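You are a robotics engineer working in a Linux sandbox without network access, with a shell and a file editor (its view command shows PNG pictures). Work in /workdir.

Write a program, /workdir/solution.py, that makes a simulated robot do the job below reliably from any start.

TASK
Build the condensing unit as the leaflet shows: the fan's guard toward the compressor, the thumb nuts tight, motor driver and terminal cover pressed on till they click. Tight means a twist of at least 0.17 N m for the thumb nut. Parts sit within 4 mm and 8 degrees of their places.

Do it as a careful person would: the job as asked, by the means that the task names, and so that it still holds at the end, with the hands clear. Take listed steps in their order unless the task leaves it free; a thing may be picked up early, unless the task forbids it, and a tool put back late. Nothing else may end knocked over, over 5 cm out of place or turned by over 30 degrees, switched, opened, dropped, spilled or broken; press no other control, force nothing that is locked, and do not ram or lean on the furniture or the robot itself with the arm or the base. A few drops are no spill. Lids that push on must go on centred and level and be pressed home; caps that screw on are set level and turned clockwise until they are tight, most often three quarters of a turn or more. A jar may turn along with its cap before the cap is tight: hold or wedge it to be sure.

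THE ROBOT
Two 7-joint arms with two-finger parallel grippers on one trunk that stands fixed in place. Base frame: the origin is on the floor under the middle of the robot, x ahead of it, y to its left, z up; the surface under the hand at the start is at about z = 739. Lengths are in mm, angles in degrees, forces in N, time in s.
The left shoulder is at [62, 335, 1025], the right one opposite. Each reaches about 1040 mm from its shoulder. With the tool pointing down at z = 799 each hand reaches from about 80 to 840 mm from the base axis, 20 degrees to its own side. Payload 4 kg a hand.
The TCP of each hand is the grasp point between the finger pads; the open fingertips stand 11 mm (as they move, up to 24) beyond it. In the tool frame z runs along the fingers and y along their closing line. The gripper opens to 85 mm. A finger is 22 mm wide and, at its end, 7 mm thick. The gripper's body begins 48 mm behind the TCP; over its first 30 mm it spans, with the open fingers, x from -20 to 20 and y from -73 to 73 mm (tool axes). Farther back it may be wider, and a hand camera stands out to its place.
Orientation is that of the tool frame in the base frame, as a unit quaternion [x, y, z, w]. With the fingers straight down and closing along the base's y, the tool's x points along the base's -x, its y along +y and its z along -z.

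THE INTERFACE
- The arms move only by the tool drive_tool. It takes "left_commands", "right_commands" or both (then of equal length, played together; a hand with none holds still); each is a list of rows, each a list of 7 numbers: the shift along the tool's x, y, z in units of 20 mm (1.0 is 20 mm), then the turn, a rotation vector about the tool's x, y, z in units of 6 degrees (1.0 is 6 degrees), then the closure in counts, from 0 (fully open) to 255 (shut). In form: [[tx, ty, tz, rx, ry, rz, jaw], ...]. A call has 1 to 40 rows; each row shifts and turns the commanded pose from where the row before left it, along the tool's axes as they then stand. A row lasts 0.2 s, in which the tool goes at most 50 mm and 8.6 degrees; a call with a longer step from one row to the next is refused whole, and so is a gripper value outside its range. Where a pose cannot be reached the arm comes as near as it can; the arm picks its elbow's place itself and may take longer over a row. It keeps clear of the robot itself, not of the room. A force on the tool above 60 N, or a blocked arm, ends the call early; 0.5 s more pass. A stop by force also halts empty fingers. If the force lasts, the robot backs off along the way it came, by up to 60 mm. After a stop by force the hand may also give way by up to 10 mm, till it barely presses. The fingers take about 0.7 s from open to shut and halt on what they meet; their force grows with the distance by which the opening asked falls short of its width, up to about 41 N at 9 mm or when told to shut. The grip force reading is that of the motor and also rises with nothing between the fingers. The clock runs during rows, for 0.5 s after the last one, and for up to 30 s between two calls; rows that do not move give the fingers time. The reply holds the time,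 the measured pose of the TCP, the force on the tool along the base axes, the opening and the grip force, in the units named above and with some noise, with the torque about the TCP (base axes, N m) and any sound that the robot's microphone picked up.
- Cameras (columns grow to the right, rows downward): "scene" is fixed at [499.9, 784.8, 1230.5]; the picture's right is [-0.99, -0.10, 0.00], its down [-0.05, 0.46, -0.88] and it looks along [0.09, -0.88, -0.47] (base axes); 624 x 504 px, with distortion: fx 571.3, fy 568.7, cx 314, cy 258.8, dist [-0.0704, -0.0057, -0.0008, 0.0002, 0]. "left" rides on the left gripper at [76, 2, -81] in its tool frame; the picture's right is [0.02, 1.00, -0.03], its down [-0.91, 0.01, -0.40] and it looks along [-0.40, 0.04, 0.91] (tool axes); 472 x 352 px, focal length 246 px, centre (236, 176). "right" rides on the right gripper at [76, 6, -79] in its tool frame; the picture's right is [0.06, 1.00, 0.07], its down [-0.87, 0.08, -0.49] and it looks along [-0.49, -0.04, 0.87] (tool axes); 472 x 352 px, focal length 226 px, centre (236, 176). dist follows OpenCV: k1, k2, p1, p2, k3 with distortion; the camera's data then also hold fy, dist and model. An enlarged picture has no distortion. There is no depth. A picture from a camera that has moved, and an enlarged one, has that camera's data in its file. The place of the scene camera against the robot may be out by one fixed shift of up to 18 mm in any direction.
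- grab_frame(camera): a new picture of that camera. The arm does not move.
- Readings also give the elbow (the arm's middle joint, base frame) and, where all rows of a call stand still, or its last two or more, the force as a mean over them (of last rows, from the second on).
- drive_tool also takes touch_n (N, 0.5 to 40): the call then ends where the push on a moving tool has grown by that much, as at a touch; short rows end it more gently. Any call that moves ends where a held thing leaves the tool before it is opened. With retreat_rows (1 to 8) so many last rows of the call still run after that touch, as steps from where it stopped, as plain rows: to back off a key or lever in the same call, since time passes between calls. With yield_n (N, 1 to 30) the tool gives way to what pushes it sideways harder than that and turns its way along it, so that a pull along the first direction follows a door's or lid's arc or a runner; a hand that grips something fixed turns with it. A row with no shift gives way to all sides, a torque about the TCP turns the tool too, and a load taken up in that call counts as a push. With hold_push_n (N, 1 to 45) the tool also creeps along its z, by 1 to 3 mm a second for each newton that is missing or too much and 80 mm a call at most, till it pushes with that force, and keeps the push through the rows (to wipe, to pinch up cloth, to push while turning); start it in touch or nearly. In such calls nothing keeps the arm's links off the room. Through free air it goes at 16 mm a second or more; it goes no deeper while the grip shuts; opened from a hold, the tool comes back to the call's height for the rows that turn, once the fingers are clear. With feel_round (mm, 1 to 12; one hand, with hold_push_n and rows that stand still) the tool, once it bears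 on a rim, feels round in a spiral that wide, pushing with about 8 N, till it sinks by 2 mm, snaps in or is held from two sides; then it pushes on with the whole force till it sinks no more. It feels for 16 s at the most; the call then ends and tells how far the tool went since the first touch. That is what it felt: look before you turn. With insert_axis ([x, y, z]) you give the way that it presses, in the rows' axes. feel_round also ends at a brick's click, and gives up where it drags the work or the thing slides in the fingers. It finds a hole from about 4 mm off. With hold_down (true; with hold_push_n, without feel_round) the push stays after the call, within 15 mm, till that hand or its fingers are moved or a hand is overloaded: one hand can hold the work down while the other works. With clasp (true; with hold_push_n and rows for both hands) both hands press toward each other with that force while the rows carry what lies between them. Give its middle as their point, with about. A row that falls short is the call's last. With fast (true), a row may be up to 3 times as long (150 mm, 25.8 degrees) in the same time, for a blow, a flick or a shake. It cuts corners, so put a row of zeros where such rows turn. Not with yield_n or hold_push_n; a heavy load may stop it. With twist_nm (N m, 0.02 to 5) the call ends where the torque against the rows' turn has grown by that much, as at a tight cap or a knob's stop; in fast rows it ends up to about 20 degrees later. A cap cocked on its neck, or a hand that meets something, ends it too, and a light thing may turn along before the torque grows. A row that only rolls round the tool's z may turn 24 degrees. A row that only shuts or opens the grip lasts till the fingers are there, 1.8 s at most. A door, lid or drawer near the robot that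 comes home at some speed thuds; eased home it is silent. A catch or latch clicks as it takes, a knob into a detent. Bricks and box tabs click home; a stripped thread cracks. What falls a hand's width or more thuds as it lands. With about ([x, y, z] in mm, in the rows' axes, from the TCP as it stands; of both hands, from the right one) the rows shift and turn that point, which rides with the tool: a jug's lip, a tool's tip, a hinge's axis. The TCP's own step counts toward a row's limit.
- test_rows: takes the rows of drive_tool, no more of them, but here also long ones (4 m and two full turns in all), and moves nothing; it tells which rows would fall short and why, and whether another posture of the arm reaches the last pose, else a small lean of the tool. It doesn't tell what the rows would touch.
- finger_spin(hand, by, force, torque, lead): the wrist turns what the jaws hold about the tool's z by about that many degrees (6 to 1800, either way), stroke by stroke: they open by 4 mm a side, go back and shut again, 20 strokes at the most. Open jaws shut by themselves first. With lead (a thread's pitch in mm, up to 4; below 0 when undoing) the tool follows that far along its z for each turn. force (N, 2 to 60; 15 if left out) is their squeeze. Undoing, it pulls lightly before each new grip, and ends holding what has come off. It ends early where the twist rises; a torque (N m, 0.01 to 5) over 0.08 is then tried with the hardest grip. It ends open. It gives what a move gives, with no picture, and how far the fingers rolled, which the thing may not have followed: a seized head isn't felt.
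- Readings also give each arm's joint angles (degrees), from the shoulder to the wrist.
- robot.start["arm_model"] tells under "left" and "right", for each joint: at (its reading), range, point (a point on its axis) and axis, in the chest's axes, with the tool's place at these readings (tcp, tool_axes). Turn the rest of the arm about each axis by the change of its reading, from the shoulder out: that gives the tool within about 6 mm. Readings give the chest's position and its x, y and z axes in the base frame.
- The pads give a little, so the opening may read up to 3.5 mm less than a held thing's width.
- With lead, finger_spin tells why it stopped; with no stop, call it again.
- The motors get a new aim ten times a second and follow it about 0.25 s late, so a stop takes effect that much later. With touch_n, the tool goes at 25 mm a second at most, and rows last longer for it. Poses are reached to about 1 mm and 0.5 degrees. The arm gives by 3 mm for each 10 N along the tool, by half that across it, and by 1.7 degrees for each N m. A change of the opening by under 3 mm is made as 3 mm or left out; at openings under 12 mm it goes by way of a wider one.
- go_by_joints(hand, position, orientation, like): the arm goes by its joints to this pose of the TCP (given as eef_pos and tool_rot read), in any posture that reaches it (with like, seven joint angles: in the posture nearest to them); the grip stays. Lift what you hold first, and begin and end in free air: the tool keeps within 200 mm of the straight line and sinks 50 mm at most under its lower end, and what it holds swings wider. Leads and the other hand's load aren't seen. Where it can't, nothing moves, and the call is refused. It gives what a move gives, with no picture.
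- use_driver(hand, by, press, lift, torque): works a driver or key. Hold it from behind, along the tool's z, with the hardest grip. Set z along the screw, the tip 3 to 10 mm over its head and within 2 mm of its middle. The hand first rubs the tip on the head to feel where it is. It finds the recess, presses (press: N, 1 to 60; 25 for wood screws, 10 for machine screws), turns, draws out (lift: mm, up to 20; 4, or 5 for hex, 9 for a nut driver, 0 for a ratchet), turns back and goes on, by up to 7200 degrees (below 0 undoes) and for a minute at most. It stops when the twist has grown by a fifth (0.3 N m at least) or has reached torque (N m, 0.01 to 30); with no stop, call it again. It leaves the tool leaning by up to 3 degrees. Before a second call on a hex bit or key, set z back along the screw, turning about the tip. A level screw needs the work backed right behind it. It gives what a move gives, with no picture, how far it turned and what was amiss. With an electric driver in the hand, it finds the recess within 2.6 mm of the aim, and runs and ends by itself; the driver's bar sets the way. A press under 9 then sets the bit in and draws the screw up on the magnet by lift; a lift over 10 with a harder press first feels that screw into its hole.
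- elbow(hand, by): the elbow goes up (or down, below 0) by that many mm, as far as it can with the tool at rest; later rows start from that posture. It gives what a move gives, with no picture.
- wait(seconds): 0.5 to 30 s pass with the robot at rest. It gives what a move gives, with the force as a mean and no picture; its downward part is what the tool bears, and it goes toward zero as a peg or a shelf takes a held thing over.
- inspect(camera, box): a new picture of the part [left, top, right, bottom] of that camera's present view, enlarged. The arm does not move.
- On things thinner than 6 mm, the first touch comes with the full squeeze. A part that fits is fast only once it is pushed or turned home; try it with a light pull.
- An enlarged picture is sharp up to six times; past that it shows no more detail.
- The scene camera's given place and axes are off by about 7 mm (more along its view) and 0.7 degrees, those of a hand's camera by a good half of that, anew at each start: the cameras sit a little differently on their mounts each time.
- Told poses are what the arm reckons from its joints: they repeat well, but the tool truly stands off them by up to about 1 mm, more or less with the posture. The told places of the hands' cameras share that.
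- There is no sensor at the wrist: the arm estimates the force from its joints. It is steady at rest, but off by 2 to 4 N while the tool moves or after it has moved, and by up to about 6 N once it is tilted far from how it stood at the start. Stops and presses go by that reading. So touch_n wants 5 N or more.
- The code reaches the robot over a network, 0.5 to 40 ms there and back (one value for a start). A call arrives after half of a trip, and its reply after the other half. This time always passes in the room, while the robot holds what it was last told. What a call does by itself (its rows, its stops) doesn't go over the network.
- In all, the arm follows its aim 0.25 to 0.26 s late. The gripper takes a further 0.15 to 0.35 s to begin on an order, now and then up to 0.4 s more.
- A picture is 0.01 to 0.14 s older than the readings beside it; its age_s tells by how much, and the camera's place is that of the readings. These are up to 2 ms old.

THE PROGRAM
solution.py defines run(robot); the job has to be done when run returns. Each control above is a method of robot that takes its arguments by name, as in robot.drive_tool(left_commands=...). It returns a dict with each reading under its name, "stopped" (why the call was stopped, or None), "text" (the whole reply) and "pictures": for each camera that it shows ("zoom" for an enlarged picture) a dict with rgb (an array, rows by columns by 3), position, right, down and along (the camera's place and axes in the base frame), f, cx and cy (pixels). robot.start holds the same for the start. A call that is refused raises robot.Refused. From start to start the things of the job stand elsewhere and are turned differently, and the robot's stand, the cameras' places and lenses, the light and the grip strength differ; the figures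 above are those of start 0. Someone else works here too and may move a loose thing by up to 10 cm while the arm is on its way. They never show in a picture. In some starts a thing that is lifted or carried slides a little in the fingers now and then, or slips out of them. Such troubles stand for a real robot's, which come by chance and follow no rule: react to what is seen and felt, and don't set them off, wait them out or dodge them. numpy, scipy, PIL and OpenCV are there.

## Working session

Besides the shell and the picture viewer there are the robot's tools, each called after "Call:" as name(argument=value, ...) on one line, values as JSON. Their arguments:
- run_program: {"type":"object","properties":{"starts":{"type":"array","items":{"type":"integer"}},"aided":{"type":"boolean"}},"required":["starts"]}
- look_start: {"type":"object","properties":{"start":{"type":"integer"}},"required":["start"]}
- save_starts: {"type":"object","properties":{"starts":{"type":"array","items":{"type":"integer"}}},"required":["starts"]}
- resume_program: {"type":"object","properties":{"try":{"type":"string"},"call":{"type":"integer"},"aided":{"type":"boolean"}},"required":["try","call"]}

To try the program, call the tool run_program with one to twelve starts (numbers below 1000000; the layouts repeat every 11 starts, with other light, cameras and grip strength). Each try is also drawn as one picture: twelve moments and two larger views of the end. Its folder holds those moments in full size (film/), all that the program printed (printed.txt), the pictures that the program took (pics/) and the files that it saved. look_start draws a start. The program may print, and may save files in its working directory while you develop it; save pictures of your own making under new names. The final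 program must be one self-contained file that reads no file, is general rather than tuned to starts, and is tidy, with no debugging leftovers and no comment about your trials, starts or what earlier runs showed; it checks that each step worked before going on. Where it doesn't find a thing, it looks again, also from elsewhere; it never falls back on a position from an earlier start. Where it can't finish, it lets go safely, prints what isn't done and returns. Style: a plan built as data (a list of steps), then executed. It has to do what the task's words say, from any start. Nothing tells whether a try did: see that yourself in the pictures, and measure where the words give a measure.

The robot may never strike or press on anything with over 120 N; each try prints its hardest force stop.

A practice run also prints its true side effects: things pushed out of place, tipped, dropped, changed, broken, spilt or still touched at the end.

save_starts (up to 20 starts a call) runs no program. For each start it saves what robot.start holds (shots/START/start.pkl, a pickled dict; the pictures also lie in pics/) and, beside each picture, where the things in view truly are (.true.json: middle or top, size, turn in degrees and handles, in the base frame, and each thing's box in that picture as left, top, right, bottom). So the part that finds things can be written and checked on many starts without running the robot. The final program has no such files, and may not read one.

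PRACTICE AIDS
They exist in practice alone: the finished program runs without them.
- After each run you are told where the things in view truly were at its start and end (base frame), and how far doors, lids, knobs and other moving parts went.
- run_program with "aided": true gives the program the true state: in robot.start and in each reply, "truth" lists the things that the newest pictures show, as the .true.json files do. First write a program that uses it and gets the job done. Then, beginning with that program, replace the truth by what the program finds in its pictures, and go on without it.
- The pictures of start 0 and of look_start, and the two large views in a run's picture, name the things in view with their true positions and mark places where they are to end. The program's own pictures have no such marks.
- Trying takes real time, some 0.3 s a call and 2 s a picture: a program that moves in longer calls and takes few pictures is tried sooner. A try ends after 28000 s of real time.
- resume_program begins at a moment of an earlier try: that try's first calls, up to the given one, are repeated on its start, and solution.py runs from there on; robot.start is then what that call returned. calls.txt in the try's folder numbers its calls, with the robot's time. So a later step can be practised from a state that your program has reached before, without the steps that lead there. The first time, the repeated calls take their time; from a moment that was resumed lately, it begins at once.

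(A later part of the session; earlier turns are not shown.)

```bash
cd /workdir && cat src/35_fit.py src/37_colour.py
```

```text
def seek(mesh, frames, views, others, radius, step):
    """Slides the mesh over the level from each frame; gives (score, frame) for each, the best first."""
    line = np.arange(-np.ceil(radius / step), np.ceil(radius / step) + 1) * step
    shifts = np.array([(x, y, 0) for x in line for y in line if np.hypot(x, y) <= radius + step])
    found = []
    for frame in frames:
        scores, weight = np.zeros(len(shifts)), 20.0
        for view in views:
            blur = step * view.f / view.depth(carry(frame, mesh.middle))
            local, normals, rim = view.trace(mesh, frame, others, 6)
            pixels = np.rint(view.project(carry(frame, local) + shifts[:, None])).astype(int)
            u, v = np.clip(pixels, 0, view.size - 1).transpose(2, 0, 1)
            ways = np.rint(np.arctan2(normals[:, 1], normals[:, 0]) * 8 / np.pi).astype(int) % 8
            weights = np.where(rim, 1, 0.5)
            scores += (view.edge_map(blur)[ways, v, u] * view.holds(pixels)) @ weights
            weight += weights.sum()
        found.append((scores.max() / weight, pose(shifts[scores.argmax()]) @ frame))
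    return sorted(found, key=itemgetter(0), reverse=True)


def fit(mesh, frame, views, others, slack, doubts=(1.5, 1, 0.6, 0.4, 0.3), pivot=None):
    """Moves a mesh onto the edges in the views.

    slack is how far it is likely to be off in shift (3), turn (3) and size (percent), in the pivot's frame.
    """
    pivot = pose(carry(frame, mesh.middle * (slack[6] == 0))) if pivot is None else pivot
    stiffness = np.diag(1 / np.maximum(slack, 1e-6) ** 2)
    rest, moved = inv(pivot) @ frame, np.zeros(7)
    for doubt in doubts:
        traces = [(view, *view.trace(mesh, frame, others)) for view in views]
        for _ in range(2):
            normal, pull = stiffness.copy(), stiffness @ moved
            for view, local, normals, rim in traces:
                if len(local):
                    points = carry(frame, local)
                    planes, trust = view.match(points, normals, doubt)
                    misses = ((points - view.eye) * planes).sum(1)
                    noise = np.hypot(0.5 * view.depth(points) / view.f, 0.08)
                    weights = trust * np.where(rim, 0.2, 0.1) / noise ** 2
                    weights /= (1 + (misses / np.maximum(1.5 * noise, doubt / 1.5)) ** 2) ** 2
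                    planes, arms = planes @ pivot[:3, :3], carry(inv(pivot), points) - moved[:3]
                    slopes = np.c_[planes, np.radians(np.cross(arms, planes)), (arms * planes).sum(1) / 100]
                    normal += slopes.T @ (slopes * weights[:, None])
                    pull += slopes.T @ (misses * weights)
            moved -= np.linalg.solve(normal, pull)
            frame = pivot @ sized(twist(moved), 1 + moved[6] / 100) @ rest
    return frame


def support(mesh, frame, views, others, known=()):
    """The share of the mesh's visible edges that the views show where they should be, apart from known solids' edges."""
    hits, total = 0.0, 5.0
    for view in views:
        local, normals, rim = view.trace(mesh, frame, others, 4)
        if len(local):
            points = carry(frame, local)
            pixels, zoom = view.project(points), view.f / view.depth(points)
            offsets, heights = view.steps(pixels, normals, 5)
            shown = ((np.abs(offsets) < 0.6 + 0.3 * zoom[:, None]) & (heights > 11)).any(1)
            for solid, place in known:
                theirs = view.project(carry(place, view.trace(solid, place, [(mesh, frame)], 2)[0]))
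                shown &= cKDTree(theirs).query(pixels)[0] > 1 + zoom
            weights = np.where(rim, 1, 0.4)
            hits += weights @ shown
            total += weights.sum()
    return hits / total


def locate(kind, frames, views, others, radius, turn):
    """Where a resting thing is, within `radius` mm and `turn` degrees of one of the frames: (support, frame)."""
    mesh = kind.mesh
    reach = np.linalg.norm((mesh.corners - mesh.middle) @ frames[0][:2, :3].T, axis=1).max()
    for step in [10] * (radius > 50) + [min(radius / 8, 4)] * (radius > 8) + [min(0.4 + reach / 300, 0.8)]:
        notch = np.degrees(1.5 * step / reach)
        yaws = np.arange(-np.ceil(turn / notch), np.ceil(turn / notch) + 1) * notch
        frames = [turned(frame, yaw, mesh.middle * UP) for frame in frames for yaw in yaws
                  if abs(yaw) <= (kind.period_in(frame) + notch) / 2]
        frames = [frame for _, frame in seek(mesh, frames, views, others, radius, step)[:3]]
        radius, turn = max(7, 1.5 * step), notch / 2
    tipped = tilt_of(frames[0]) > 0.01
    slack = np.multiply((2, 2, 1, 2, 2, 3, 0), (1, 1, tipped, tipped, tipped, 1, 0))
    return best_of(mesh, [fit(mesh, frame, views, others, slack, (0.8, 0.5, 0.3)) for frame in frames[:2]], views, others)


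def roam(mesh, frames, views, others, slack, rounds, pivot=None):
    """Fits a mesh from each of the frames, and then from random nudges of the best fit so far: (support, frame)."""
    def settle(frame):
        return fit(mesh, frame, views, others, (*slack, 0), (slack[0] / 2, slack[0] / 3, 1, 0.6, 0.3), pivot)

    best = best_of(mesh, map(settle, frames), views, others)
    for nudge in np.random.default_rng(0).normal(0, slack, (rounds, 6)):
        about = pose(carry(best[1], mesh.middle)) if pivot is None else pivot
        frame = settle(about @ twist(nudge) @ inv(about) @ best[1])
        best = max(best, (support(mesh, frame, views, others), frame), key=itemgetter(0))
    return best


def best_of(mesh, frames, views, others):
    return max(((support(mesh, frame, views, others), frame) for frame in frames), key=itemgetter(0))


# ---------------------------------------------------------------- searching by colour

TINTS = {"black": 0, "white": 1, "grey": 1, "red": 2, "blue": 3, "yellow": 4, "copper": 4, "wood": 5}


def ramp(values, low, high):
    return np.clip((values - low) / (high - low), 0, 1)


def covered(view, solids, colours=tuple(TINTS)):
    """The pixels that lie on or beside the solids' faces of these colours."""
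    mask = np.zeros(view.rgb.shape[:2], np.uint8)
    for mesh, frame in solids:
        for quad in view.project(carry(frame, mesh.quads[np.isin(mesh.colours, colours)])):
            cv2.fillConvexPoly(mask, np.rint(quad).astype(np.int32), 1)
    return cv2.dilate(mask, np.ones((5, 5), np.uint8)) > 0


def tints(view, level):
    """How well each pixel fits each of the TINTS, judged against the wood of the bench; last, whether it counts."""
    rgb = cv2.GaussianBlur(view.rgb, (0, 0), 0.6)
    hue, saturation, value = cv2.split(cv2.cvtColor(rgb / 255, cv2.COLOR_RGB2HSV))
    free = ~covered(view, view.covers)
    wood = free & (hue < 75) & (saturation > 0.2) & (value > 0.35)
    light, depth = (np.median(x[wood]) for x in (value, saturation)) if wood.mean() > 0.02 else (0.8, 0.4)
    black = ramp(value / light, 0.7, 0.5) * ramp(saturation * value / (depth * light), 0.5, 0.3)
    white = ramp(saturation / depth, 0.7, 0.45) * ramp(value / light, 0.5, 0.8)
    red = ramp(np.abs(wrap(hue)), 22, 14) * ramp(saturation, 0.5, 0.65) * (1 - black)
    blue = ramp(np.abs(hue - 225), 45, 30) * ramp(saturation, 0.15, 0.35)
    window = int(60 * view.f / (view.eye[2] - level)) | 1
    ratios = np.log((rgb + 20) / (cv2.medianBlur(view.rgb.astype(np.uint8), min(window, 99)) + 20.0))
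    odd = ramp(np.maximum(np.ptp(ratios, axis=2), ratios.mean(2)), 0.1, 0.25) * (1 - np.maximum(black, blue))
    wood = ramp(saturation / depth, 0.35, 0.6) * (1 - np.max([black, red, blue], 0))
    return (np.dstack([black, white, red, blue, odd, wood * (1 - 0.4 * odd), free]) * free[..., None]).astype("f4")


class ColourMap:
    """The colours that several views show in layers over the bench, without the things that are known."""
    CELL, LAYER, RIM = 5.0, 10.0, 48

    def __init__(self, views, level, low, high):
        self.views, self.level, self.low = views, level, np.asarray(low, float)
        self.x, self.y = np.meshgrid(*(np.arange(a, b, self.CELL) for a, b in zip(low, high)), indexing="ij")
        self.maps = [tints(view, level) for view in views]
        self.layers = {}

    def blank(self, solids):
        """Lets the solids' own colours count as bare bench."""
        for view, maps in zip(self.views, self.maps):
            known = covered(view, solids)
            maps[known, TINTS["yellow"]] *= 1 - maps[known, TINTS["white"]]
            for colour, tint in TINTS.items():
                maps[covered(view, solids, [colour]), tint] = 0
            maps[known, 5] = 0.8 * (maps[known, 6] - maps[known, :5].max(1))
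        self.layers = {}

    def layer(self, k):
        """Each tint as a mean over the views; wood, which shows that a place is empty, as their most."""
        if k not in self.layers:
            points = np.dstack([self.x, self.y, np.full_like(self.x, self.level + k * self.LAYER)])
            sums, wood = 0, 0
            for view, maps in zip(self.views, self.maps):
                seen = cv2.remap(maps, view.project(points).astype("f4"), None, cv2.INTER_LINEAR)
                sums = sums + seen * unit(view.eye - points)[..., 2:].astype("f4") ** 3
                wood = np.maximum(wood, seen[..., 5])
            shares = np.dstack([sums[..., :5] / (sums[..., 6:] + 0.02), wood]).transpose(2, 0, 1)
            self.layers[k] = np.pad(shares, [(0, 0), (self.RIM, self.RIM), (self.RIM, self.RIM)])
        return self.layers[k]

    def mean(self, tint, points):
        """For each cell, the mean of a tint over points that are given from that cell."""
        rows, columns = self.x.shape
        cells = np.rint(points / (self.CELL, self.CELL, self.LAYER)).astype(int) + (self.RIM, self.RIM, 0)
        return sum(self.layer(k)[tint, i:i + rows, j:j + columns] for i, j, k in cells) / len(cells)

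    @staticmethod
    def probes(mesh, stance):
        """What a part shows from above, as (tint, points, weight); last the wood round it."""
        points, faces = mesh.scatter(1500)
        eyes = carry(inv(stance), [(0, 0, 500), (250, 0, 500), (-250, 0, 500), (0, 250, 500), (0, -250, 500)])
        weights = sum(np.maximum(mesh.normals[faces] @ unit(eye), 0) * ~mesh.hides(eye, points) for eye in eyes)
        points, colours = carry(stance, points), np.array([TINTS[name] for name in mesh.colours[faces]])
        probes, steps = [], (np.arange(24) + 0.5) / 24
        for tint in set(colours[weights > 0]):
            shares = np.cumsum(weights * (colours == tint)) / weights.sum()
            probes.append((tint, points[np.searchsorted(shares, steps * shares[-1])], shares[-1] ** 0.7))
        wider = (points[:, None, :2] + lathe([(9, 0)], "", sides=8)[0][0, :, :2]).reshape(-1, 2)
        hull = cv2.convexHull(wider.astype("f4"))[:, 0]
        hull = np.r_[hull, hull[:1]]
        along = np.r_[0, np.cumsum(np.linalg.norm(np.diff(hull, axis=0), axis=1))]
        rim = [np.interp(steps * along[-1], along, column) for column in hull.T]
        return probes + [(TINTS["wood"], np.c_[rim[0], rim[1], np.full(24, points[:, 2].mean())], 1.5)]

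    def candidates(self, kind, stance, count, hints=()):
        """The frames in which a part's colours fit best, as (score, frame); places near the hints are favoured."""
        probes = self.probes(kind.mesh, stance)
        radius = np.linalg.norm(probes[-1][1][:, :2], axis=1).max()
        yaws = np.arange(0, kind.period_in(stance) or 1, np.clip(900 // radius, 6, 30))
        scores = np.ones((len(yaws), *self.x.shape), "f4")
        for (score, yaw), (tint, points, weight) in itertools.product(zip(scores, yaws), probes):
            score *= (0.1 + 0.9 * self.mean(tint, carry(pose(yaw=yaw), points))) ** np.float32(weight)
        best, found = scores.max(0), []
        for x, y, _ in hints:
            best[np.hypot(self.x - x, self.y - y) > 180] *= 0.4
        for _ in range(count):
            i, j = np.unravel_index(best.argmax(), best.shape)
            at = (self.x[i, j], self.y[i, j], self.level)
            found.append((best[i, j], pose(at, yaws[scores[:, i, j].argmax()]) @ stance))
            cv2.circle(best, (int(j), int(i)), int(max(radius / 3, 20) / self.CELL), 0, -1)
        return found
```

```bash
cd /workdir && cat src/40_arm.py src/50_bench.py
```

```text
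# ---------------------------------------------------------------- an arm

EASY_MOMENT = 33.8      # N m that a shoulder lifts briskly, the arm's own weight included


def pointing(at, bearing, tilt=0.0, lean=0.0):
    """The tool pointing down with its camera toward the bearing; tilt swings the fingers that way too."""
    return pose(at, bearing, roll=lean) @ pose(pitch=-tilt, roll=180)


def backed(tool, by):
    return tool @ pose((0, 0, -by))


class Arm:
    """One arm with its gripper and its camera."""

    def __init__(self, robot, name):
        self.robot, self.name = robot, name
        self.side = 1 if name == "left" else -1
        model = robot.start["arm_model"][name]
        joints = np.array([*model["point"], model["tcp"]])
        self.shoulder = np.r_[joints[0, :2], joints[1, 2]] + robot.start["chest position"]
        self.upper, self.fore, self.hand = (norm(joints[k + 2] - joints[k]) for k in (1, 3, 5))
        self.longest = self.upper + self.fore - 9
        self.home = pointing(self.shoulder + (330, 130 * self.side, 0), 20 * self.side)
        self.opening = WIDE
        self.load, self.hold = None, np.eye(4)
        self.clicked = False
        self.note(robot.start)
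        picture = self.robot.grab_frame(camera=name)["pictures"][name]
        self.lens = View(picture)
        self.mount = inv(self.tool) @ self.lens.frame
        self.correction = np.eye(4)
        self.views = []

    def note(self, reply):
        self.reply = reply
        self.tool = pose(reply[self.name + "_eef_pos"])
        self.tool[:3, :3] = Rotation.from_quat(reply[self.name + "_tool_rot"]).as_matrix()
        self.gap = reply[self.name + "_finger_gap"]
        self.force = np.array(reply[self.name + "_ft_force"])
        self.torque = np.array(reply[self.name + "_wrist_torque"])
        self.clicked |= bool(re.search("heard.*(snap|click)", reply["text"]))
        if self.load:
            self.load.frame = self.tool @ self.hold
        return reply

    @property
    def grips(self):
        return self.reply[self.name + "_finger_force"] > 4 and self.gap > self.opening + 1

    @property
    def wound(self):
        """Whether the joints have strayed far from the posture with the elbow up."""
        return np.abs(self.reply[self.name + "_joint angles"] - self.posture(self.tool)).max() > 35

    def take(self, thing):
        """From now on the thing rides with the tool."""
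        self.load, self.hold = thing, inv(self.tool) @ thing.frame

    def vantage(self, place, height=300.0, lean=0.0):
        """A tool frame from which the camera looks down on a place, past the fingers; with a lean, from one side."""
        way = (place - self.shoulder) * (1, 1, 0)
        out = np.clip(norm(way) - 0.4 * height, 450, 800)
        return pose(place, heading(way), roll=lean) @ pointing((out - norm(way), 0, height), 0, 38)

    def wrist(self, tools):
        return tools[..., :3, 3] - self.hand * tools[..., :3, 2] - self.shoulder

    def posture(self, tools):
        """The joint angles that give these tool frames with the elbow up."""
        tools = np.reshape(tools, (-1, 4, 4))
        wrist = self.wrist(tools)
        span = np.linalg.norm(wrist, axis=1)
        bend = np.arccos(np.clip((span ** 2 - self.upper ** 2 - self.fore ** 2) / (2 * self.upper * self.fore), -1, 1))
        turn = np.arctan2(wrist[:, 1], wrist[:, 0])
        dip = np.arccos(wrist[:, 2] / span) - np.arctan2(np.sin(bend), self.upper / self.fore + np.cos(bend))
        m = Rotation.from_euler("ZY", np.c_[turn, dip + bend]).inv().as_matrix() @ tools[:, :3, :3]
        angles = np.c_[-turn, dip, 0 * dip, bend, np.arctan2(m[:, 1, 2], m[:, 0, 2]),
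                       np.arccos(np.clip(m[:, 2, 2], -1, 1)), np.arctan2(-m[:, 2, 1], m[:, 2, 0])]
        return np.degrees(angles) * self.side ** np.arange(1, 8)

    def strain(self, tools, weight=0.0):
        """How awkward each tool frame is with a load of that weight (N): 0 if easy, infinite if out of reach."""
        tools = np.reshape(tools, (-1, 4, 4))
        _, dip, _, bend, swivel, wrist, roll = np.abs(self.posture(tools)).T
        out = np.linalg.norm(tools[:, :2, 3] - self.shoulder[:2], axis=1) / 1000
        moment = 16.4 * np.sin(np.radians(dip)) + 6.1 * np.sin(np.radians(dip + bend)) + (11.9 + weight) * out
        strain = np.maximum([(36 - bend) / 6, (25 - wrist) / 6, 3 * (moment - EASY_MOMENT)], 0).sum(0)
        able = (bend > 18) & (bend < 140) & (wrist > 10) & (wrist < 114) & (roll < 160) & (swivel < 120)
        return np.where(able, strain + (roll / 110) ** 2, np.inf)

    def within_reach(self, tool):
        """The tool frame, drawn toward the shoulder if it is too far out."""
        wrist = self.wrist(tool)
        excess = max(norm(wrist[:2]) - np.sqrt(self.longest ** 2 - wrist[2] ** 2) + 1, 0)
        return pose(-excess * unit(wrist * (1, 1, 0))) @ tool

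    def swing(self, start, goal):
        """Tool frames from start to goal; the wrist goes straight and rolls the way that its range allows."""
        ends = [self.wrist(start), self.wrist(goal)]
        bearings = [heading(tool[:3, 0]) for tool in (start, goal)]
        first, last = (heading(end) + wrap(bearing - heading(end)) for end, bearing in zip(ends, bearings))
        tilts = [untwist(inv(pointing(tool[:3, 3], bearing)) @ tool) for tool, bearing in zip((start, goal), bearings)]
        for righting in (0, 4):     # the hand rights itself on the way if the wrist would pass through straight
            angle = abs(last - first) + norm(tilts[1] - tilts[0]) + righting * norm(tilts[0] + tilts[1]) / 4
            tools = []
            for t in np.linspace(0, 1, int(norm(ends[1] - ends[0]) / 25 + angle / 8) + 2):
                tilt = (tilts[0] + t * (tilts[1] - tilts[0])) * (1 - righting * t * (1 - t))
                tool = pointing((0, 0, 0), first + t * (last - first)) @ twist(tilt)
                tool[:3, 3] = self.shoulder + ends[0] + t * (ends[1] - ends[0]) + self.hand * tool[:3, 2]
                tool[2, 3] = start[2, 3] + t * (goal[2, 3] - start[2, 3])
                tools.append(tool)
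            if np.abs(self.posture(tools)[:, 4]).max() < 125:
                break
        return np.array(tools)

    def row(self, step=np.zeros(6)):
        return [float(x) for x in (*step[:3] / 20, *step[3:] / 6, np.clip(3 * (WIDE - self.opening), 0, 255))]

    def drive(self, rows, **options):
        for first in range(0, len(rows), 40):
            self.note(self.robot.drive_tool(**{self.name + "_commands": rows[first:first + 40]}, **options))
            if self.reply["stopped"]:
                return False
        return True

    def move(self, *tools, pace=40.0, rest=0, **options):
        """Goes through the tool frames at `pace` mm a row; tells whether it got through without a stop."""
        rows, here = [], self.tool
        for tool in tools:
            whole, start = untwist(inv(here) @ tool), here
            count = int(max(norm(whole[:3]) / pace, norm(whole[3:]) / min(8.3, pace))) + 1
            for k in range(count):
                there = start @ twist(whole * (k + 1) / count)
                rows.append(self.row(untwist(inv(here) @ there)))
                here = there
        return self.drive(rows + [self.row()] * rest, **options)

    def rest(self, rows=2):
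        self.drive([self.row()] * rows)

    def set_opening(self, opening):
        self.opening = float(np.clip(opening, 0, WIDE))
        self.rest(2)

    def unwind(self):
        """Goes home by the joints, which leaves the elbow up and the wrist in the middle of its range."""
        self.note(self.robot.go_by_joints(
            hand=self.name, position=self.home[:3, 3].tolist(), like=self.posture(self.home)[0].tolist(),
            orientation=Rotation.from_matrix(self.home[:3, :3]).as_quat().tolist()))

    def look(self, points=None, margin=8.0):
        """A view enlarged round the points, or the camera's whole view."""
        self.lens.frame = self.tool @ self.mount @ self.correction
        size = self.lens.size
        middle = half = size / 2
        if points is not None:
            pixels = self.lens.project(points)
            border = margin * self.lens.f / self.lens.depth(points).mean()
            low, high = np.clip([pixels.min(0) - border, pixels.max(0) + border], 0, size)
            half = half * max(((high - low) / size).max(), 1 / 6)
            middle = np.clip((low + high) / 2, half, size - half)
        box = np.rint([*middle - half, *middle + half]).astype(int).tolist()
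        picture = self.robot.inspect(camera=self.name, box=box)["pictures"]["zoom"]
        View.last = round(self.gap)  # DEV
        return View(picture, self.correction, [(fingers_mesh(round(self.gap)), self.tool)])

    def look_at_pads(self):
        """Views of the two finger pads, in the tool's frame."""
        corners = np.array(list(itertools.product((-11, 11), (self.gap / 2, self.gap / 2 + 7), (-27, 12))))
        views = [self.look(carry(self.tool, corners * (1, side, 1)), 10) for side in (-1, 1)]
        for view in views:
            view.frame = inv(self.tool) @ view.frame
            view.covers = [(fingers_mesh(round(self.gap), pads=False), np.eye(4))]
        return views

    def correct(self, change):
        """Moves the camera on the hand, in the views that are kept too."""
        self.correction = self.correction @ change
        for view in self.views:
            view.frame = view.frame @ change

    def calibrate(self, views):
        """Finds how the camera really sits on the hand, from where it sees the finger pads."""
        pads, camera = pads_mesh(self.gap), self.mount
        best = 0.6, np.eye(4)
        for shift in itertools.product((0, -5, 5), repeat=3):
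            seen = camera @ pose(shift) @ inv(camera)
            seen = fit(pads, seen, views, [], (6, 6, 6, 0.3, 0.3, 0.3, 0), (4, 3, 2, 1.5, 1), camera)
            seen = fit(pads, seen, views, [], (3, 3, 3, 2, 2, 2, 0), (1, 0.5, 0.3, 0.2, 0.1), camera)
            best = max(best, (support(pads, seen, views, []), seen), key=itemgetter(0))
            if best[0] > 0.88:
                break
        self.correct(inv(camera) @ inv(best[1]) @ camera)
        dev("calibration", self.name, best[0], untwist(self.correction))  # DEV
        snap("pads", views[:2], [(pads, best[1])])  # DEV


# ---------------------------------------------------------------- what stands on the bench

PROOF = 0.55    # the share of a thing's edges that has to show


@dataclass(eq=False)
class Thing:
    kind: Kind
    frame: np.ndarray       # with the scale
    seat: object = None     # where it sits in the unit
    fast: bool = False      # clicked home or screwed tight
    fallen: bool = False    # it left the fingers unseen

    @property
    def at(self):
        return self.frame[:3, 3]

    @property
    def middle(self):
        return carry(self.frame, self.kind.mesh.middle)

    @property
    def points(self):
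        return carry(self.frame, self.kind.points)

    @property
    def corners(self):
        return carry(self.frame, self.kind.mesh.corners)


class Bench:
    """Where everything is, and how the arms get about among it."""

    def __init__(self, robot):
        self.arms = [Arm(robot, name) for name in ("left", "right")]
        self.level, self.scale = 739.0, None
        self.things = []
        self.ground = []    # places where things have stood

    def add(self, kind, frame):
        self.things.append(Thing(kind, frame))
        self.ground.append(self.things[-1].middle[:2])
        return self.things[-1]

    def all(self, kind):
        return [thing for thing in self.things if thing.kind is kind]

    def first(self, kind):
        if not self.all(kind):
            raise Trouble(f"the {kind.name} was not found")
        return self.all(kind)[0]

    def solids(self, *but):
        return [(thing.kind.mesh, thing.frame) for thing in self.things if thing not in but]

    def obstacles(self, *but):
        return np.concatenate([[(0, 0, self.level)]] + [thing.points for thing in self.things if thing not in but])

    def free_spots(self, thing, stance):
        """Places on the bench with room for a thing in that stance and for the fingers, the handiest first."""
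        pan = self.first(PAN)
        hull = cv2.convexHull(np.array([*self.ground, *pan.corners[:, :2] * 0.8 + pan.at[:2] * 0.2], np.float32))
        spots = np.array([(x, y, self.level) for x in range(300, 1000, 20) for y in range(-1000, 1000, 20)
                          if cv2.pointPolygonTest(hull, (x, y), True) > 15])
        radius = np.linalg.norm(carry(stance, thing.kind.points)[:, :2], axis=1).max()
        room = cKDTree(self.obstacles(thing)[:, :2]).query(spots[:, :2])[0] - radius
        near, onward, *out = (np.linalg.norm((spots - place)[:, :2], axis=1)
                              for place in (thing.middle, pan.at, *[arm.shoulder for arm in self.arms]))
        costs = near + onward / 2 + 3 * np.maximum(np.min(out, 0) - 600, 0) + 5 * np.maximum(60 - room, 0)
        chosen = []
        for k in np.argsort(costs):
            if room[k] > 25 and all(norm(spots[k] - spot) > 50 for spot in chosen):
                chosen.append(spots[k])
        return chosen

    def shift(self, thing, frame):
        """Notes a thing's new frame; the pan takes along what is built on it."""
        change = frame @ inv(thing.frame)
        for other in self.things:
            if other is thing or (other.seat and thing.kind is PAN):
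                other.frame = change @ other.frame

    def skyline(self, arm):
        """A function that tells how high a tool frame has to be for the hand and its load to clear everything."""
        def cells(points):
            return tuple(np.clip(points[:, :2] // 10 + 150, 0, 299).astype(int).T)

        def height(tool):
            placed = carry(tool, body)
            return tool[2, 3] + (tops[cells(placed)] - placed[:, 2]).max() + (20 if arm.load else 45)

        obstacles, tops = self.obstacles(arm.load), np.full((300, 300), self.level)
        np.maximum.at(tops, cells(obstacles), obstacles[:, 2])
        tops = cv2.dilate(tops, cv2.getStructuringElement(cv2.MORPH_ELLIPSE, (7, 7)))
        body = hand_points(round(max(arm.gap, arm.opening)))
        if arm.load:
            body = np.r_[body, carry(arm.hold, arm.load.kind.points)]
        return height

    def route(self, arm, goal):
        """Tool frames up, and then across and down to the goal. A load is carried no higher than it has to be."""
        def at(tool, z):
            return arm.within_reach(raised(tool, z - tool[2, 3]))

        height, ends = self.skyline(arm), (arm.tool, goal)
        across = arm.swing(*ends)
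        needs = np.array([max(tool[2, 3], height(tool), height(at(tool, height(tool)))) for tool in across])
        apart = np.abs(np.subtract.outer(*[np.arange(len(across))] * 2))
        heights = (needs - (25 if arm.load else 6) * np.maximum(apart - 1, 0)).max(1)
        up, down = ([at(tool, z) for z in np.linspace(tool[2, 3], top, 4)] for tool, top in zip(ends, heights[[0, -1]]))
        return up[1:], [*map(at, across[1:], heights[1:]), *down[2:0:-1], goal]

    def travel(self, arm, goal):
        for other in self.arms:
            if other is not arm and not other.load:
                self.park(other)
        self.follow(arm, goal)

    def park(self, arm):
        if norm(arm.tool[:3, 3] - arm.home[:3, 3]) > 20:
            self.follow(arm, arm.home)
            if arm.wound:
                arm.unwind()

    def follow(self, arm, goal):
        up, onward = self.route(arm, goal)
        for tools in [up, onward] if arm.load and arm.load.kind.weight else [up + onward]:
            through = arm.move(*tools, pace=30 if arm.load else 45, rest=2)
            if through and norm(arm.tool[:3, 3] - tools[-1][:3, 3]) > 4:
                dev("short", untwist(inv(tools[-1]) @ arm.tool))  # DEV
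                through = arm.move(tools[-1], rest=2) and arm.tool[2, 3] > tools[-1][2, 3] - 10
            if not through:
                raise Trouble(f"the {arm.name} arm was stopped on its way")

    def nearer_arm(self, place):
        return min(self.arms, key=lambda arm: norm(arm.shoulder - place))

    def overlook(self, place, height=300.0, slack=130.0, lean=0.0):
        """Brings the nearer arm's camera over a place, unless it is there already; gives that arm."""
        arm = self.nearer_arm(place)
        goal, arm.opening = arm.within_reach(arm.vantage(np.r_[place[:2], self.level], height, lean)), WIDE
        if norm(untwist(inv(arm.tool) @ goal) * (1, 1, 1, 4, 4, 4)) > slack:
            self.travel(arm, goal)
        return arm

    def sight(self, arm, thing, radius=7.0, turn=2.0):
        """Measures a resting thing near where it was; tells whether it is there."""
        views, others = [arm.look(thing.corners, radius + 2)], self.solids(thing)
        share, frame = locate(thing.kind, [thing.frame], views, others, radius, turn)
        dev("sight", thing.kind.name, frame[:3, 3], heading(frame[:, 0]), "moved", untwist(inv(rigid(thing.frame)) @ rigid(frame)), "support", share)  # DEV
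        snap(thing.kind.name, views, [(thing.kind.mesh, frame)], others, thing.frame)  # DEV
        if share > PROOF:
            self.shift(thing, frame)
        return share > PROOF

    def sight_load(self, arm):
        """Measures how a thing lies in the fingers, in which it may have slid; tells whether it is there."""
        thing = arm.load
        mesh, others = thing.kind.mesh, self.solids(thing)
        views = [arm.look(thing.corners, 5)]
        pivot = arm.tool @ pose((0, 0, fingertip(arm.gap) - 8))
        frame = fit(mesh, thing.frame, views, others, (2, 0.5, 0.15, 0.5, 1.5, 1.5, 0), pivot=pivot)
        share = support(mesh, frame, views, others)
        drops, swings, rounds = (5, 0, 6) if share > 0.75 else (25, 90, 40)
        slides = [raised(thing.frame, -drop) for drop in np.arange(0, drops, 1.5)]
        slides += [pivot @ pose(pitch=swing) @ inv(pivot) @ thing.frame for swing in range(-swings, swings, 3)]
        slid = roam(mesh, slides, views, others, (3, 0.4, 2, 4, 3, 2), rounds, pivot)
        dev("in hand", thing.kind.name, untwist(inv(pivot) @ frame @ inv(thing.frame) @ pivot), "support", share, "slid" if slid[0] > share + 0.06 else "", untwist(inv(pivot) @ slid[1] @ inv(thing.frame) @ pivot), slid[0])  # DEV
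        if slid[0] > share + 0.06:
            share, frame = slid
        snap("held " + thing.kind.name, views, [(mesh, frame)], others, thing.frame)  # DEV
        if share > PROOF:
            thing.frame = frame
            arm.take(thing)
        return share > PROOF
```

```bash
cd /workdir && cat src/55_search.py src/60_grips.py
```

```text
# ---------------------------------------------------------------- finding things

STOCK = {PAN: 1, COMPRESSOR: 1, DRIVER: 1, RECEIVER: 1, FAN: 1, CONDENSER: 1, LIQUID_PIPE: 1, DISCHARGE_PIPE: 1,
         MOUNT: 3, COVER: 1, NUT: 3}
SMALL = (MOUNT, COVER, NUT)
BOARDED = (RECEIVER, CONDENSER, LIQUID_PIPE, DISCHARGE_PIPE)
POCKET = pose((0, 0, 6))
FLOORS = 0, 6, 12, 15   # the bench, the board's pockets, the pan, the board
AREA = (230, -1030), (1100, 1030)


def lacking(bench, kind):
    return STOCK[kind] - len(bench.all(kind))


def survey(bench, bearings, out, calibrate=False):
    """Both arms look over the bench from high up."""
    for arm in bench.arms:
        arm.views, pads = [], []
        for bearing in np.multiply(bearings, arm.side):
            bench.travel(arm, pointing(arm.shoulder + carry(pose(yaw=bearing), (out, 0, 70)), bearing, 38))
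            arm.views.append(arm.look())
            pads += arm.look_at_pads() if calibrate else []
        if calibrate:
            arm.calibrate(pads)


def colour_map(bench):
    return ColourMap([view for arm in bench.arms for view in arm.views], bench.level, *AREA)


def find_pan(bench):
    """Looks for the pan while its size isn't known; tells whether it was found."""
    for _, frame in colour_map(bench).candidates(PAN, np.eye(4), 6):
        views = [bench.overlook(frame[:3, 3]).look(carry(frame, PAN.mesh.corners), 45)]
        frames = [sized(turned(frame, flip + yaw), scale)
                  for flip in (0, 180) for yaw in np.linspace(-12, 12, 11) for scale in (0.92, 0.96, 1, 1.04, 1.08)]
        frames = [fit(PAN.mesh, frame, views, [], (5, 5, 0, 0, 0, 3, 3), (5, 3, 2, 1, 0.6))
                  for _, frame in seek(PAN.mesh, frames, views, [], 45, 5)[:6]]
        share, frame = best_of(PAN.mesh, frames, views, [])
        dev("pan", share, frame[:3, 3], scale_of(frame)); snap("pan", views, [(PAN.mesh, frame)])  # DEV
        if share > 0.5:
            bench.add(PAN, frame)
            return True
    return False


def triangulate(views, frame):
    """From a far and a near view of the pan: its frame, and the turn that would set the camera right."""
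    frames = [fit(PAN.mesh, seek(PAN.mesh, [frame], [view], [], 8, 2)[0][1], [view], [], (5, 5, 9, 1, 1, 3, 0),
                  (3, 2, 1, 0.6, 0.4, 0.3)) for view in views]
    far, near = (carry(inv(rigid(seen)), view.eye)[2] for view, seen in zip(views, frames))
    drop = views[0].eye[2] - views[1].eye[2]
    ratio = drop / (far - near)
    places = [view.eye + ratio * (seen[:3, 3] - view.eye) for view, seen in zip(views, frames)]
    normal = unit(frames[0][:3, 2]) + unit(frames[1][:3, 2]) + 2 * unit(drop * UP + places[1] - places[0])
    return sized(pose(places[1], heading(frames[1][:, 0])), ratio * scale_of(frame)), np.cross(unit(normal), UP)


def gauge(bench):
    """Measures the size of the parts and the height of the bench, and levels both cameras by the pan."""
    pan, frames = bench.first(PAN), []
    for arm in sorted(bench.arms, key=lambda arm: norm(arm.shoulder - pan.at)):
        bench.travel(arm, arm.vantage(pan.at))
        arm.views.append(arm.look(pan.corners, 10))
        if not arm.move(arm.vantage(pan.at, 140), rest=2):
            raise Trouble("something is in the way over the pan")
        arm.views.append(arm.look(pan.corners, 10))
        _, turn = triangulate(arm.views[-2:], pan.frame)
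        camera, pivot = arm.views[-1].frame, pose(arm.tool[:3, 3])
        arm.correct(inv(camera) @ pivot @ twist([0, 0, 0, *np.degrees(turn)]) @ inv(pivot) @ camera)
        frames.append(triangulate(arm.views[-2:], pan.frame)[0])
        dev("gauge", arm.name, np.degrees(turn), frames[-1][:3, 3], 100 * scale_of(frames[-1]))  # DEV
        arm.move(arm.vantage(pan.at))
    mean = np.mean(frames, axis=0)
    bench.level, bench.scale = mean[2, 3], scale_of(mean)
    pan.frame = sized(pose(mean[:3, 3], heading(mean[:, 0])), bench.scale)


def ring_contrast(view, frame, others):
    """How clearly the bright rings of the guard show on the side of the fan that its x points to; 0.25 if unseen."""
    radii, angles = np.meshgrid((12, 21, 30, 39), np.radians(np.r_[-60:60:4, 120:240:4]))
    inner, ring, outer = (carry(frame, np.c_[np.full(r.size, 13.5), (r * np.cos(angles)).ravel(),
                                             46 + (r * np.sin(angles)).ravel()]) for r in (radii - 3, radii, radii + 3))
    shown = view.shows(ring, [(FAN.mesh, frame), *others])
    ratio = (view.brightness(ring) + 20) / (np.maximum(view.brightness(inner), view.brightness(outer)) + 20)
    return ((ratio[shown] > 1.15).sum() + 5) / (shown.sum() + 20)


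def find_guard(bench, fan):
    """Looks at both sides of the fan and turns its frame so that x points to the guard."""
    frames = [fan.frame, fan.frame @ pose(yaw=180)]
    views = [bench.overlook(fan.middle + 150 * frame[:3, 0], 240, 40).look(fan.corners) for frame in frames]
    contrasts = [ring_contrast(view, frame, bench.solids(fan)) for view, frame in zip(views, frames)]
    dev("guard", np.array(contrasts)); snap("guard", views, [(FAN.mesh, fan.frame)], bench.solids(fan))  # DEV
    fan.frame = frames[np.argmax(contrasts)]


def find_board(bench, condenser):
    """The board that the condenser stands in."""
    frame = condenser.frame @ inv(POCKET)
    views = [bench.overlook(condenser.at).look(carry(frame, BOARD.mesh.corners), 15)]
    share, frame = locate(BOARD, [frame], views, bench.solids(), 16, 2)
    dev("board", share)  # DEV
    if share > 0.4:
        bench.add(BOARD, frame)


def note_find(bench, share, frame, kind):
    if share > 0.62 and lacking(bench, kind):
        thing = bench.add(kind, frame)
        if kind is FAN:
            find_guard(bench, thing)
        if kind is CONDENSER and not bench.all(BOARD):
            find_board(bench, thing)


def rivals(kind):
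    return SMALL if kind in SMALL else [kind]


def as_laid_out(bench, kind):
    return [kind.stance(bench.scale) @ (POCKET if kind in BOARDED else np.eye(4))]


def any_way(bench, kind):
    """The stances in which a part may have come to rest: on the bench, or on the pan or the board."""
    return [raised(kind.stance(bench.scale, *rest), floor) for rest in {UPRIGHT, *kind.rests} for floor in (0, 12)]


def glance(bench, kind, frame):
    """Takes a closer look where a part seems to stand as it was laid out, and notes what is there."""
    views = [bench.overlook(frame[:3, 3]).look(carry(frame, kind.mesh.corners), 20)]
    frames = [turned(frame, yaw) for yaw in ((0, 120, 240) if kind is COMPRESSOR else [0])]
    best = max(((*locate(rival, frames, views, bench.solids(), 20, 18), rival) for rival in rivals(kind)),
               key=itemgetter(0))
    dev("glance", best[2].name, best[1][:3, 3], heading(best[1][:, 0]), best[0]); snap("find " + best[2].name, views, [(best[2].mesh, best[1])], bench.solids(), frames[0])  # DEV
    note_find(bench, *best)


def settled(bench, kind, frame):
    """A frame that is nearly upright, or nearly on a floor, made just so."""
    if tilt_of(frame) < 4:
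        frame = sized(pose(carry(frame, kind.mesh.middle), heading(frame[:, 0])), bench.scale) @ pose(-kind.mesh.middle)
    rise = min(bench.level + bench.scale * np.array(FLOORS) - kind.bottom(frame), key=abs)
    return raised(frame, rise) if rise > -3 else frame


def work_out(bench, kind, place, frames, views):
    """How a part lies near a place, in one of the frames or any other way: (support, frame)."""
    others = bench.solids()
    stances = [pose((*place[:2], bench.level)) @ stance for stance in any_way(bench, kind)]
    found = [locate(kind, [frame], views, [], 24, turn) for group, turn in ((frames, 8), (stances, 180))
             for frame in group]
    seeds = sorted((frame for _, frame in found), key=lambda frame: support(kind.mesh, frame, views, [], others))[-4:]
    share, frame = roam(kind.mesh, seeds, views, [], (4, 4, 5, 7, 7, 5), 12)
    if share < 0.8:
        share, frame = roam(kind.mesh, [frame], views, [], (7, 7, 8, 14, 14, 10), 60)
    plain = support(kind.mesh, frame, views, [], others) > 0.4 and kind.bottom(frame) > bench.level - 5
    dev("  work out", kind.name, share, support(kind.mesh, frame, views, others), support(kind.mesh, frame, views, [], others), kind.bottom(frame) - bench.level, tilt_of(frame))  # DEV
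    return plain * support(kind.mesh, frame, views, others), settled(bench, kind, frame)


def examine(bench, kind, frame):
    """Looks from three sides where a part may have come to rest, at or under a frame, and notes what is there."""
    place, radius = carry(frame, kind.mesh.middle), norm(kind.mesh.high - kind.mesh.middle)
    frames = [raised(frame, -drop) for drop in np.arange(0, min(kind.bottom(frame) - bench.level + 4, 90), 9)]
    ring = lathe([(radius + 15, 0)], "", pose((*place[:2], bench.level)), 8)[0][0]
    region = np.concatenate([ring, *[carry(frame, kind.mesh.corners) for frame in frames]])
    views = [bench.overlook(place, 260, 40, lean).look(region) for lean in (-24, 0, 24)]
    best = max(((*work_out(bench, rival, place, frames, views), rival) for rival in rivals(kind)
                if lacking(bench, rival)), key=itemgetter(0))
    dev("examine", kind.name, place, "->", best[2].name, carry(best[1], best[2].mesh.middle), "tilt", tilt_of(best[1]), "bottom", best[2].bottom(best[1]) - bench.level, "support", best[0]); snap("examine " + best[2].name, views, [(best[2].mesh, best[1])], bench.solids(), frame)  # DEV
    note_find(bench, *best)


def search(bench, stances, check):
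    """Checks for all that is lacking, where the arms' views show its colours."""
    colours = colour_map(bench)
    for kind in STOCK:
        if lacking(bench, kind):
            colours.blank(bench.solids(*bench.all(BOARD)))
            hints = [thing.at for thing in bench.things if {kind, thing.kind} <= {BOARD, *BOARDED} and not thing.seat]
            count, places = 3 + 2 * lacking(bench, kind), []
            found = [one for stance in stances(bench, kind)
                     for one in colours.candidates(kind, stance, count, hints * (check is glance))]
            for _, frame in sorted(found, key=itemgetter(0), reverse=True):
                place = carry(frame, kind.mesh.middle)
                known = [*places, *[thing.middle for thing in bench.things if thing.kind not in (PAN, BOARD)]]
                if lacking(bench, kind) and len(places) < count and all(norm(place - old) > 20 for old in known):
                    dev("  colour", kind.name, place, _)  # DEV
                    places.append(place)
                    check(bench, kind, frame)


def prepare(bench):
    """Finds the pan, the measures and the parts."""
    bench.things = []
    for arm in bench.arms:
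        arm.unwind()
    survey(bench, (45, 10, -25), 500, calibrate=True)
    if not find_pan(bench):
        survey(bench, (60, 30, 0, -30), 640)
        find_pan(bench)
    gauge(bench)
    search(bench, as_laid_out, glance)


def take_stock(bench, place):
    """Checks the things round a place, and looks for what is lacking: first there, then all over the bench."""
    pan = bench.first(PAN)
    arm = bench.overlook(pan.at)
    if not bench.sight(arm, pan):
        bench.sight(arm, pan, 110, 30)
    loose = [thing for thing in bench.things if thing.kind not in (PAN, BOARD) and not thing.fast
             and not (thing.seat and thing.seat.entry > 10) and (thing.fallen or norm((thing.at - place)[:2]) < 250)]
    lost = [thing for thing in sorted(loose, key=lambda thing: thing.at[1])
            if thing.fallen or not bench.sight(bench.overlook(thing.middle), thing)]
    bench.things = [thing for thing in bench.things if thing not in lost]
    for thing in lost:
        examine(bench, thing.kind, thing.frame)
    for arm in bench.arms:
        arm.views = []
    if any(lacking(bench, kind) for kind in STOCK):
        for aside in ((-70, -130, 0), (60, 0, 0), (-70, 130, 0)):
            arm = bench.overlook(place + aside, slack=40)
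            arm.views.append(arm.look())
        search(bench, any_way, examine)
    if any(lacking(bench, kind) for kind in STOCK):
        survey(bench, (55, 30, 5, -25), 600)
        search(bench, any_way, examine)


# ---------------------------------------------------------------- choosing a grip

MEETING = 220   # the height over the bench at which one hand gives a part to the other
# How much wider than a part the fingers open, how far off the pads' middle they take it, and what that costs.
MANNERS = (16, 0, 0), (7, 0, 15), (7, 7, 20), (7, -7, 20)


@dataclass
class Grip:
    cost: float
    arm: Arm
    turn: np.ndarray            # how the thing will be turned against the frame that it is brought to
    take: np.ndarray = None     # the tool's frame on the thing
    handle: Handle = None
    opening: float = WIDE       # of the fingers, as they go round it


def grip_on(handle, scale, bearing, tilt, lean=0.0):
    """The tool's frame on a part that stands at the origin."""
    slant = np.radians(abs(wrap(tilt, 90)))
    beyond = (handle.depth * scale - 6.1 * np.sin(slant) - 4.9 * (1 - np.cos(slant))) / np.cos(slant)
    tool = pointing(np.multiply(handle.at, scale), bearing, tilt, lean)
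    return backed(tool, fingertip(handle.width * scale) - min(beyond, 22))


@lru_cache(maxsize=None)
def holds_on(kind, number, scale, offset):
    """All the tool frames on one of a part's handles in which only the pads touch the part, at its nominal size."""
    handle = kind.handles[number]
    holds = [grip_on(handle, scale, *way) @ pose((offset, 0, 0))
             for way in itertools.product(handle.bearings, range(0, 360, 6), handle.leans)]
    holds = [hold for hold in holds if hand_clearance(hold, handle.width * scale + 8, kind.points * scale) > 1]
    return sized(pose(), 1 / scale) @ np.reshape(holds, (-1, 4, 4))


def lookout(tool, rise):
    """Where the hand waits and looks before it goes down to the tool frame."""
    return backed(raised(tool, rise), 45)


class Access:
    """How well an arm gets at a thing in some frame, with each hold and each turn that leaves it looking the same."""

    def __init__(self, bench, arm, thing, frame, holds, gap, rise, beside=()):
        kind, self.arm, self.holds, self.gap, self.rise = thing.kind, arm, holds, gap, rise
        bottom, points = kind.bottom(frame), np.concatenate([bench.obstacles(thing), *beside])
        near = np.linalg.norm(points[:, :2] - frame[:2, 3], axis=1) < 400
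        self.points = points[near & (points[:, 2] > min(bottom + 1.5, bench.level + 40))]
        self.tools = frame @ kind.turns @ holds[:, None]
        tools, body = self.tools.reshape(-1, 4, 4), hand_points(round(gap))
        heights = tools[:, 2, :3] @ body.T + tools[:, 2, 3:] - min(bottom, bench.level + 16)
        clear = (heights > np.where(body[:, 2] > -30, 1, 8)).all(1) & (tools[:, 2, 2] < -0.25)
        tools, weight = tools[clear], kind.weight * bench.scale ** 3
        costs = np.full(len(clear), np.inf)
        costs[clear] = np.maximum(arm.strain(tools, weight), arm.strain(raised(tools, rise), weight))
        if bottom < bench.level + MEETING - 30:
            costs[clear] += 3.6 * np.arccos(np.minimum(-tools[:, 2, 2], 1)) + 2.5 * np.abs(tools[:, 2, 1])
        self.costs = costs.reshape(self.tools.shape[:2])
        self.least, self.turns = self.costs.min(1), {}

    def best_turn(self, hold):
        """For one of the holds: the least cost, now with the things round it, and that turn."""
        if hold not in self.turns:
            best = np.inf, 0
            for turn in np.argsort(self.costs[hold]):
                cost, tool = self.costs[hold, turn], self.tools[hold, turn]
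                if cost < best[0] and hand_clearance(tool, self.gap, self.points) > 1.5:
                    stages = tool, backed(tool, 25), raised(tool, self.rise), lookout(tool, self.rise)
                    room = min(hand_clearance(stage, self.gap, self.points) for stage in stages)
                    best = min(best, (cost + (max(14 - room, 0) / 4) ** 2 if room > 1.5 else np.inf, turn))
            self.least[hold], self.turns[hold] = best
        return self.least[hold], self.turns[hold]


class Grips:
    """The ways to take a thing that is in some frame."""

    def __init__(self, bench, thing, frame, handles=(0,), arms=None):
        self.bench, self.thing, self.ways = bench, thing, []
        self.start = frame  # DEV
        for (play, offset, fee), number, arm in itertools.product(MANNERS, handles, arms or bench.arms):
            handle, holds = thing.kind.handles[number], holds_on(thing.kind, number, bench.scale, offset)
            gap = min(handle.width * bench.scale + play, WIDE)
            self.ways.append((fee + number, handle, Access(bench, arm, thing, frame, holds, gap, handle.lift)))

    def best(self, end, entry=10, beside=()):
        """The grip that suits best to bring it to a frame, clear of the further sets of points beside that; or None."""
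        best, least = None, np.inf
        for fee, handle, here in self.ways:
            holds = np.flatnonzero(here.least + fee < least)
            if len(holds):
                there = Access(self.bench, here.arm, self.thing, end, here.holds[holds],
                               handle.width * self.bench.scale + 8, entry + 10, beside)
                for bound, k in sorted(zip(here.least[holds] + there.least + fee, itertools.count())):
                    if bound < least and here.best_turn(holds[k])[0] < least:
                        (taking, first), (putting, second) = here.best_turn(holds[k]), there.best_turn(k)
                        if taking + putting + fee < least:
                            least, (first, second) = taking + putting + fee, self.thing.kind.turns[[first, second]]
                            best = Grip(least, here.arm, second @ inv(first), first @ there.holds[k], handle, here.gap)
                            best.note = (here.arm.name, fee, *[round(180 - tilt_of(t)) * (1 if t[2, 0] > -.01 else -1) for t in (self.start @ best.take, end @ second @ there.holds[k])], round(float((end @ second @ there.holds[k])[2, 1]), 1), round(float(taking), 1), round(float(putting), 1))  # DEV
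        return best


def keep_grip(bench, arm, end):
    """The grip that an arm has on its load, if that can bring it to a frame; or None."""
    cost, turn = Access(bench, arm, arm.load, end, inv(arm.hold)[None], arm.gap + 8, 20).best_turn(0)
    return Grip(cost, arm, arm.load.kind.turns[turn]) if np.isfinite(cost) else None
```

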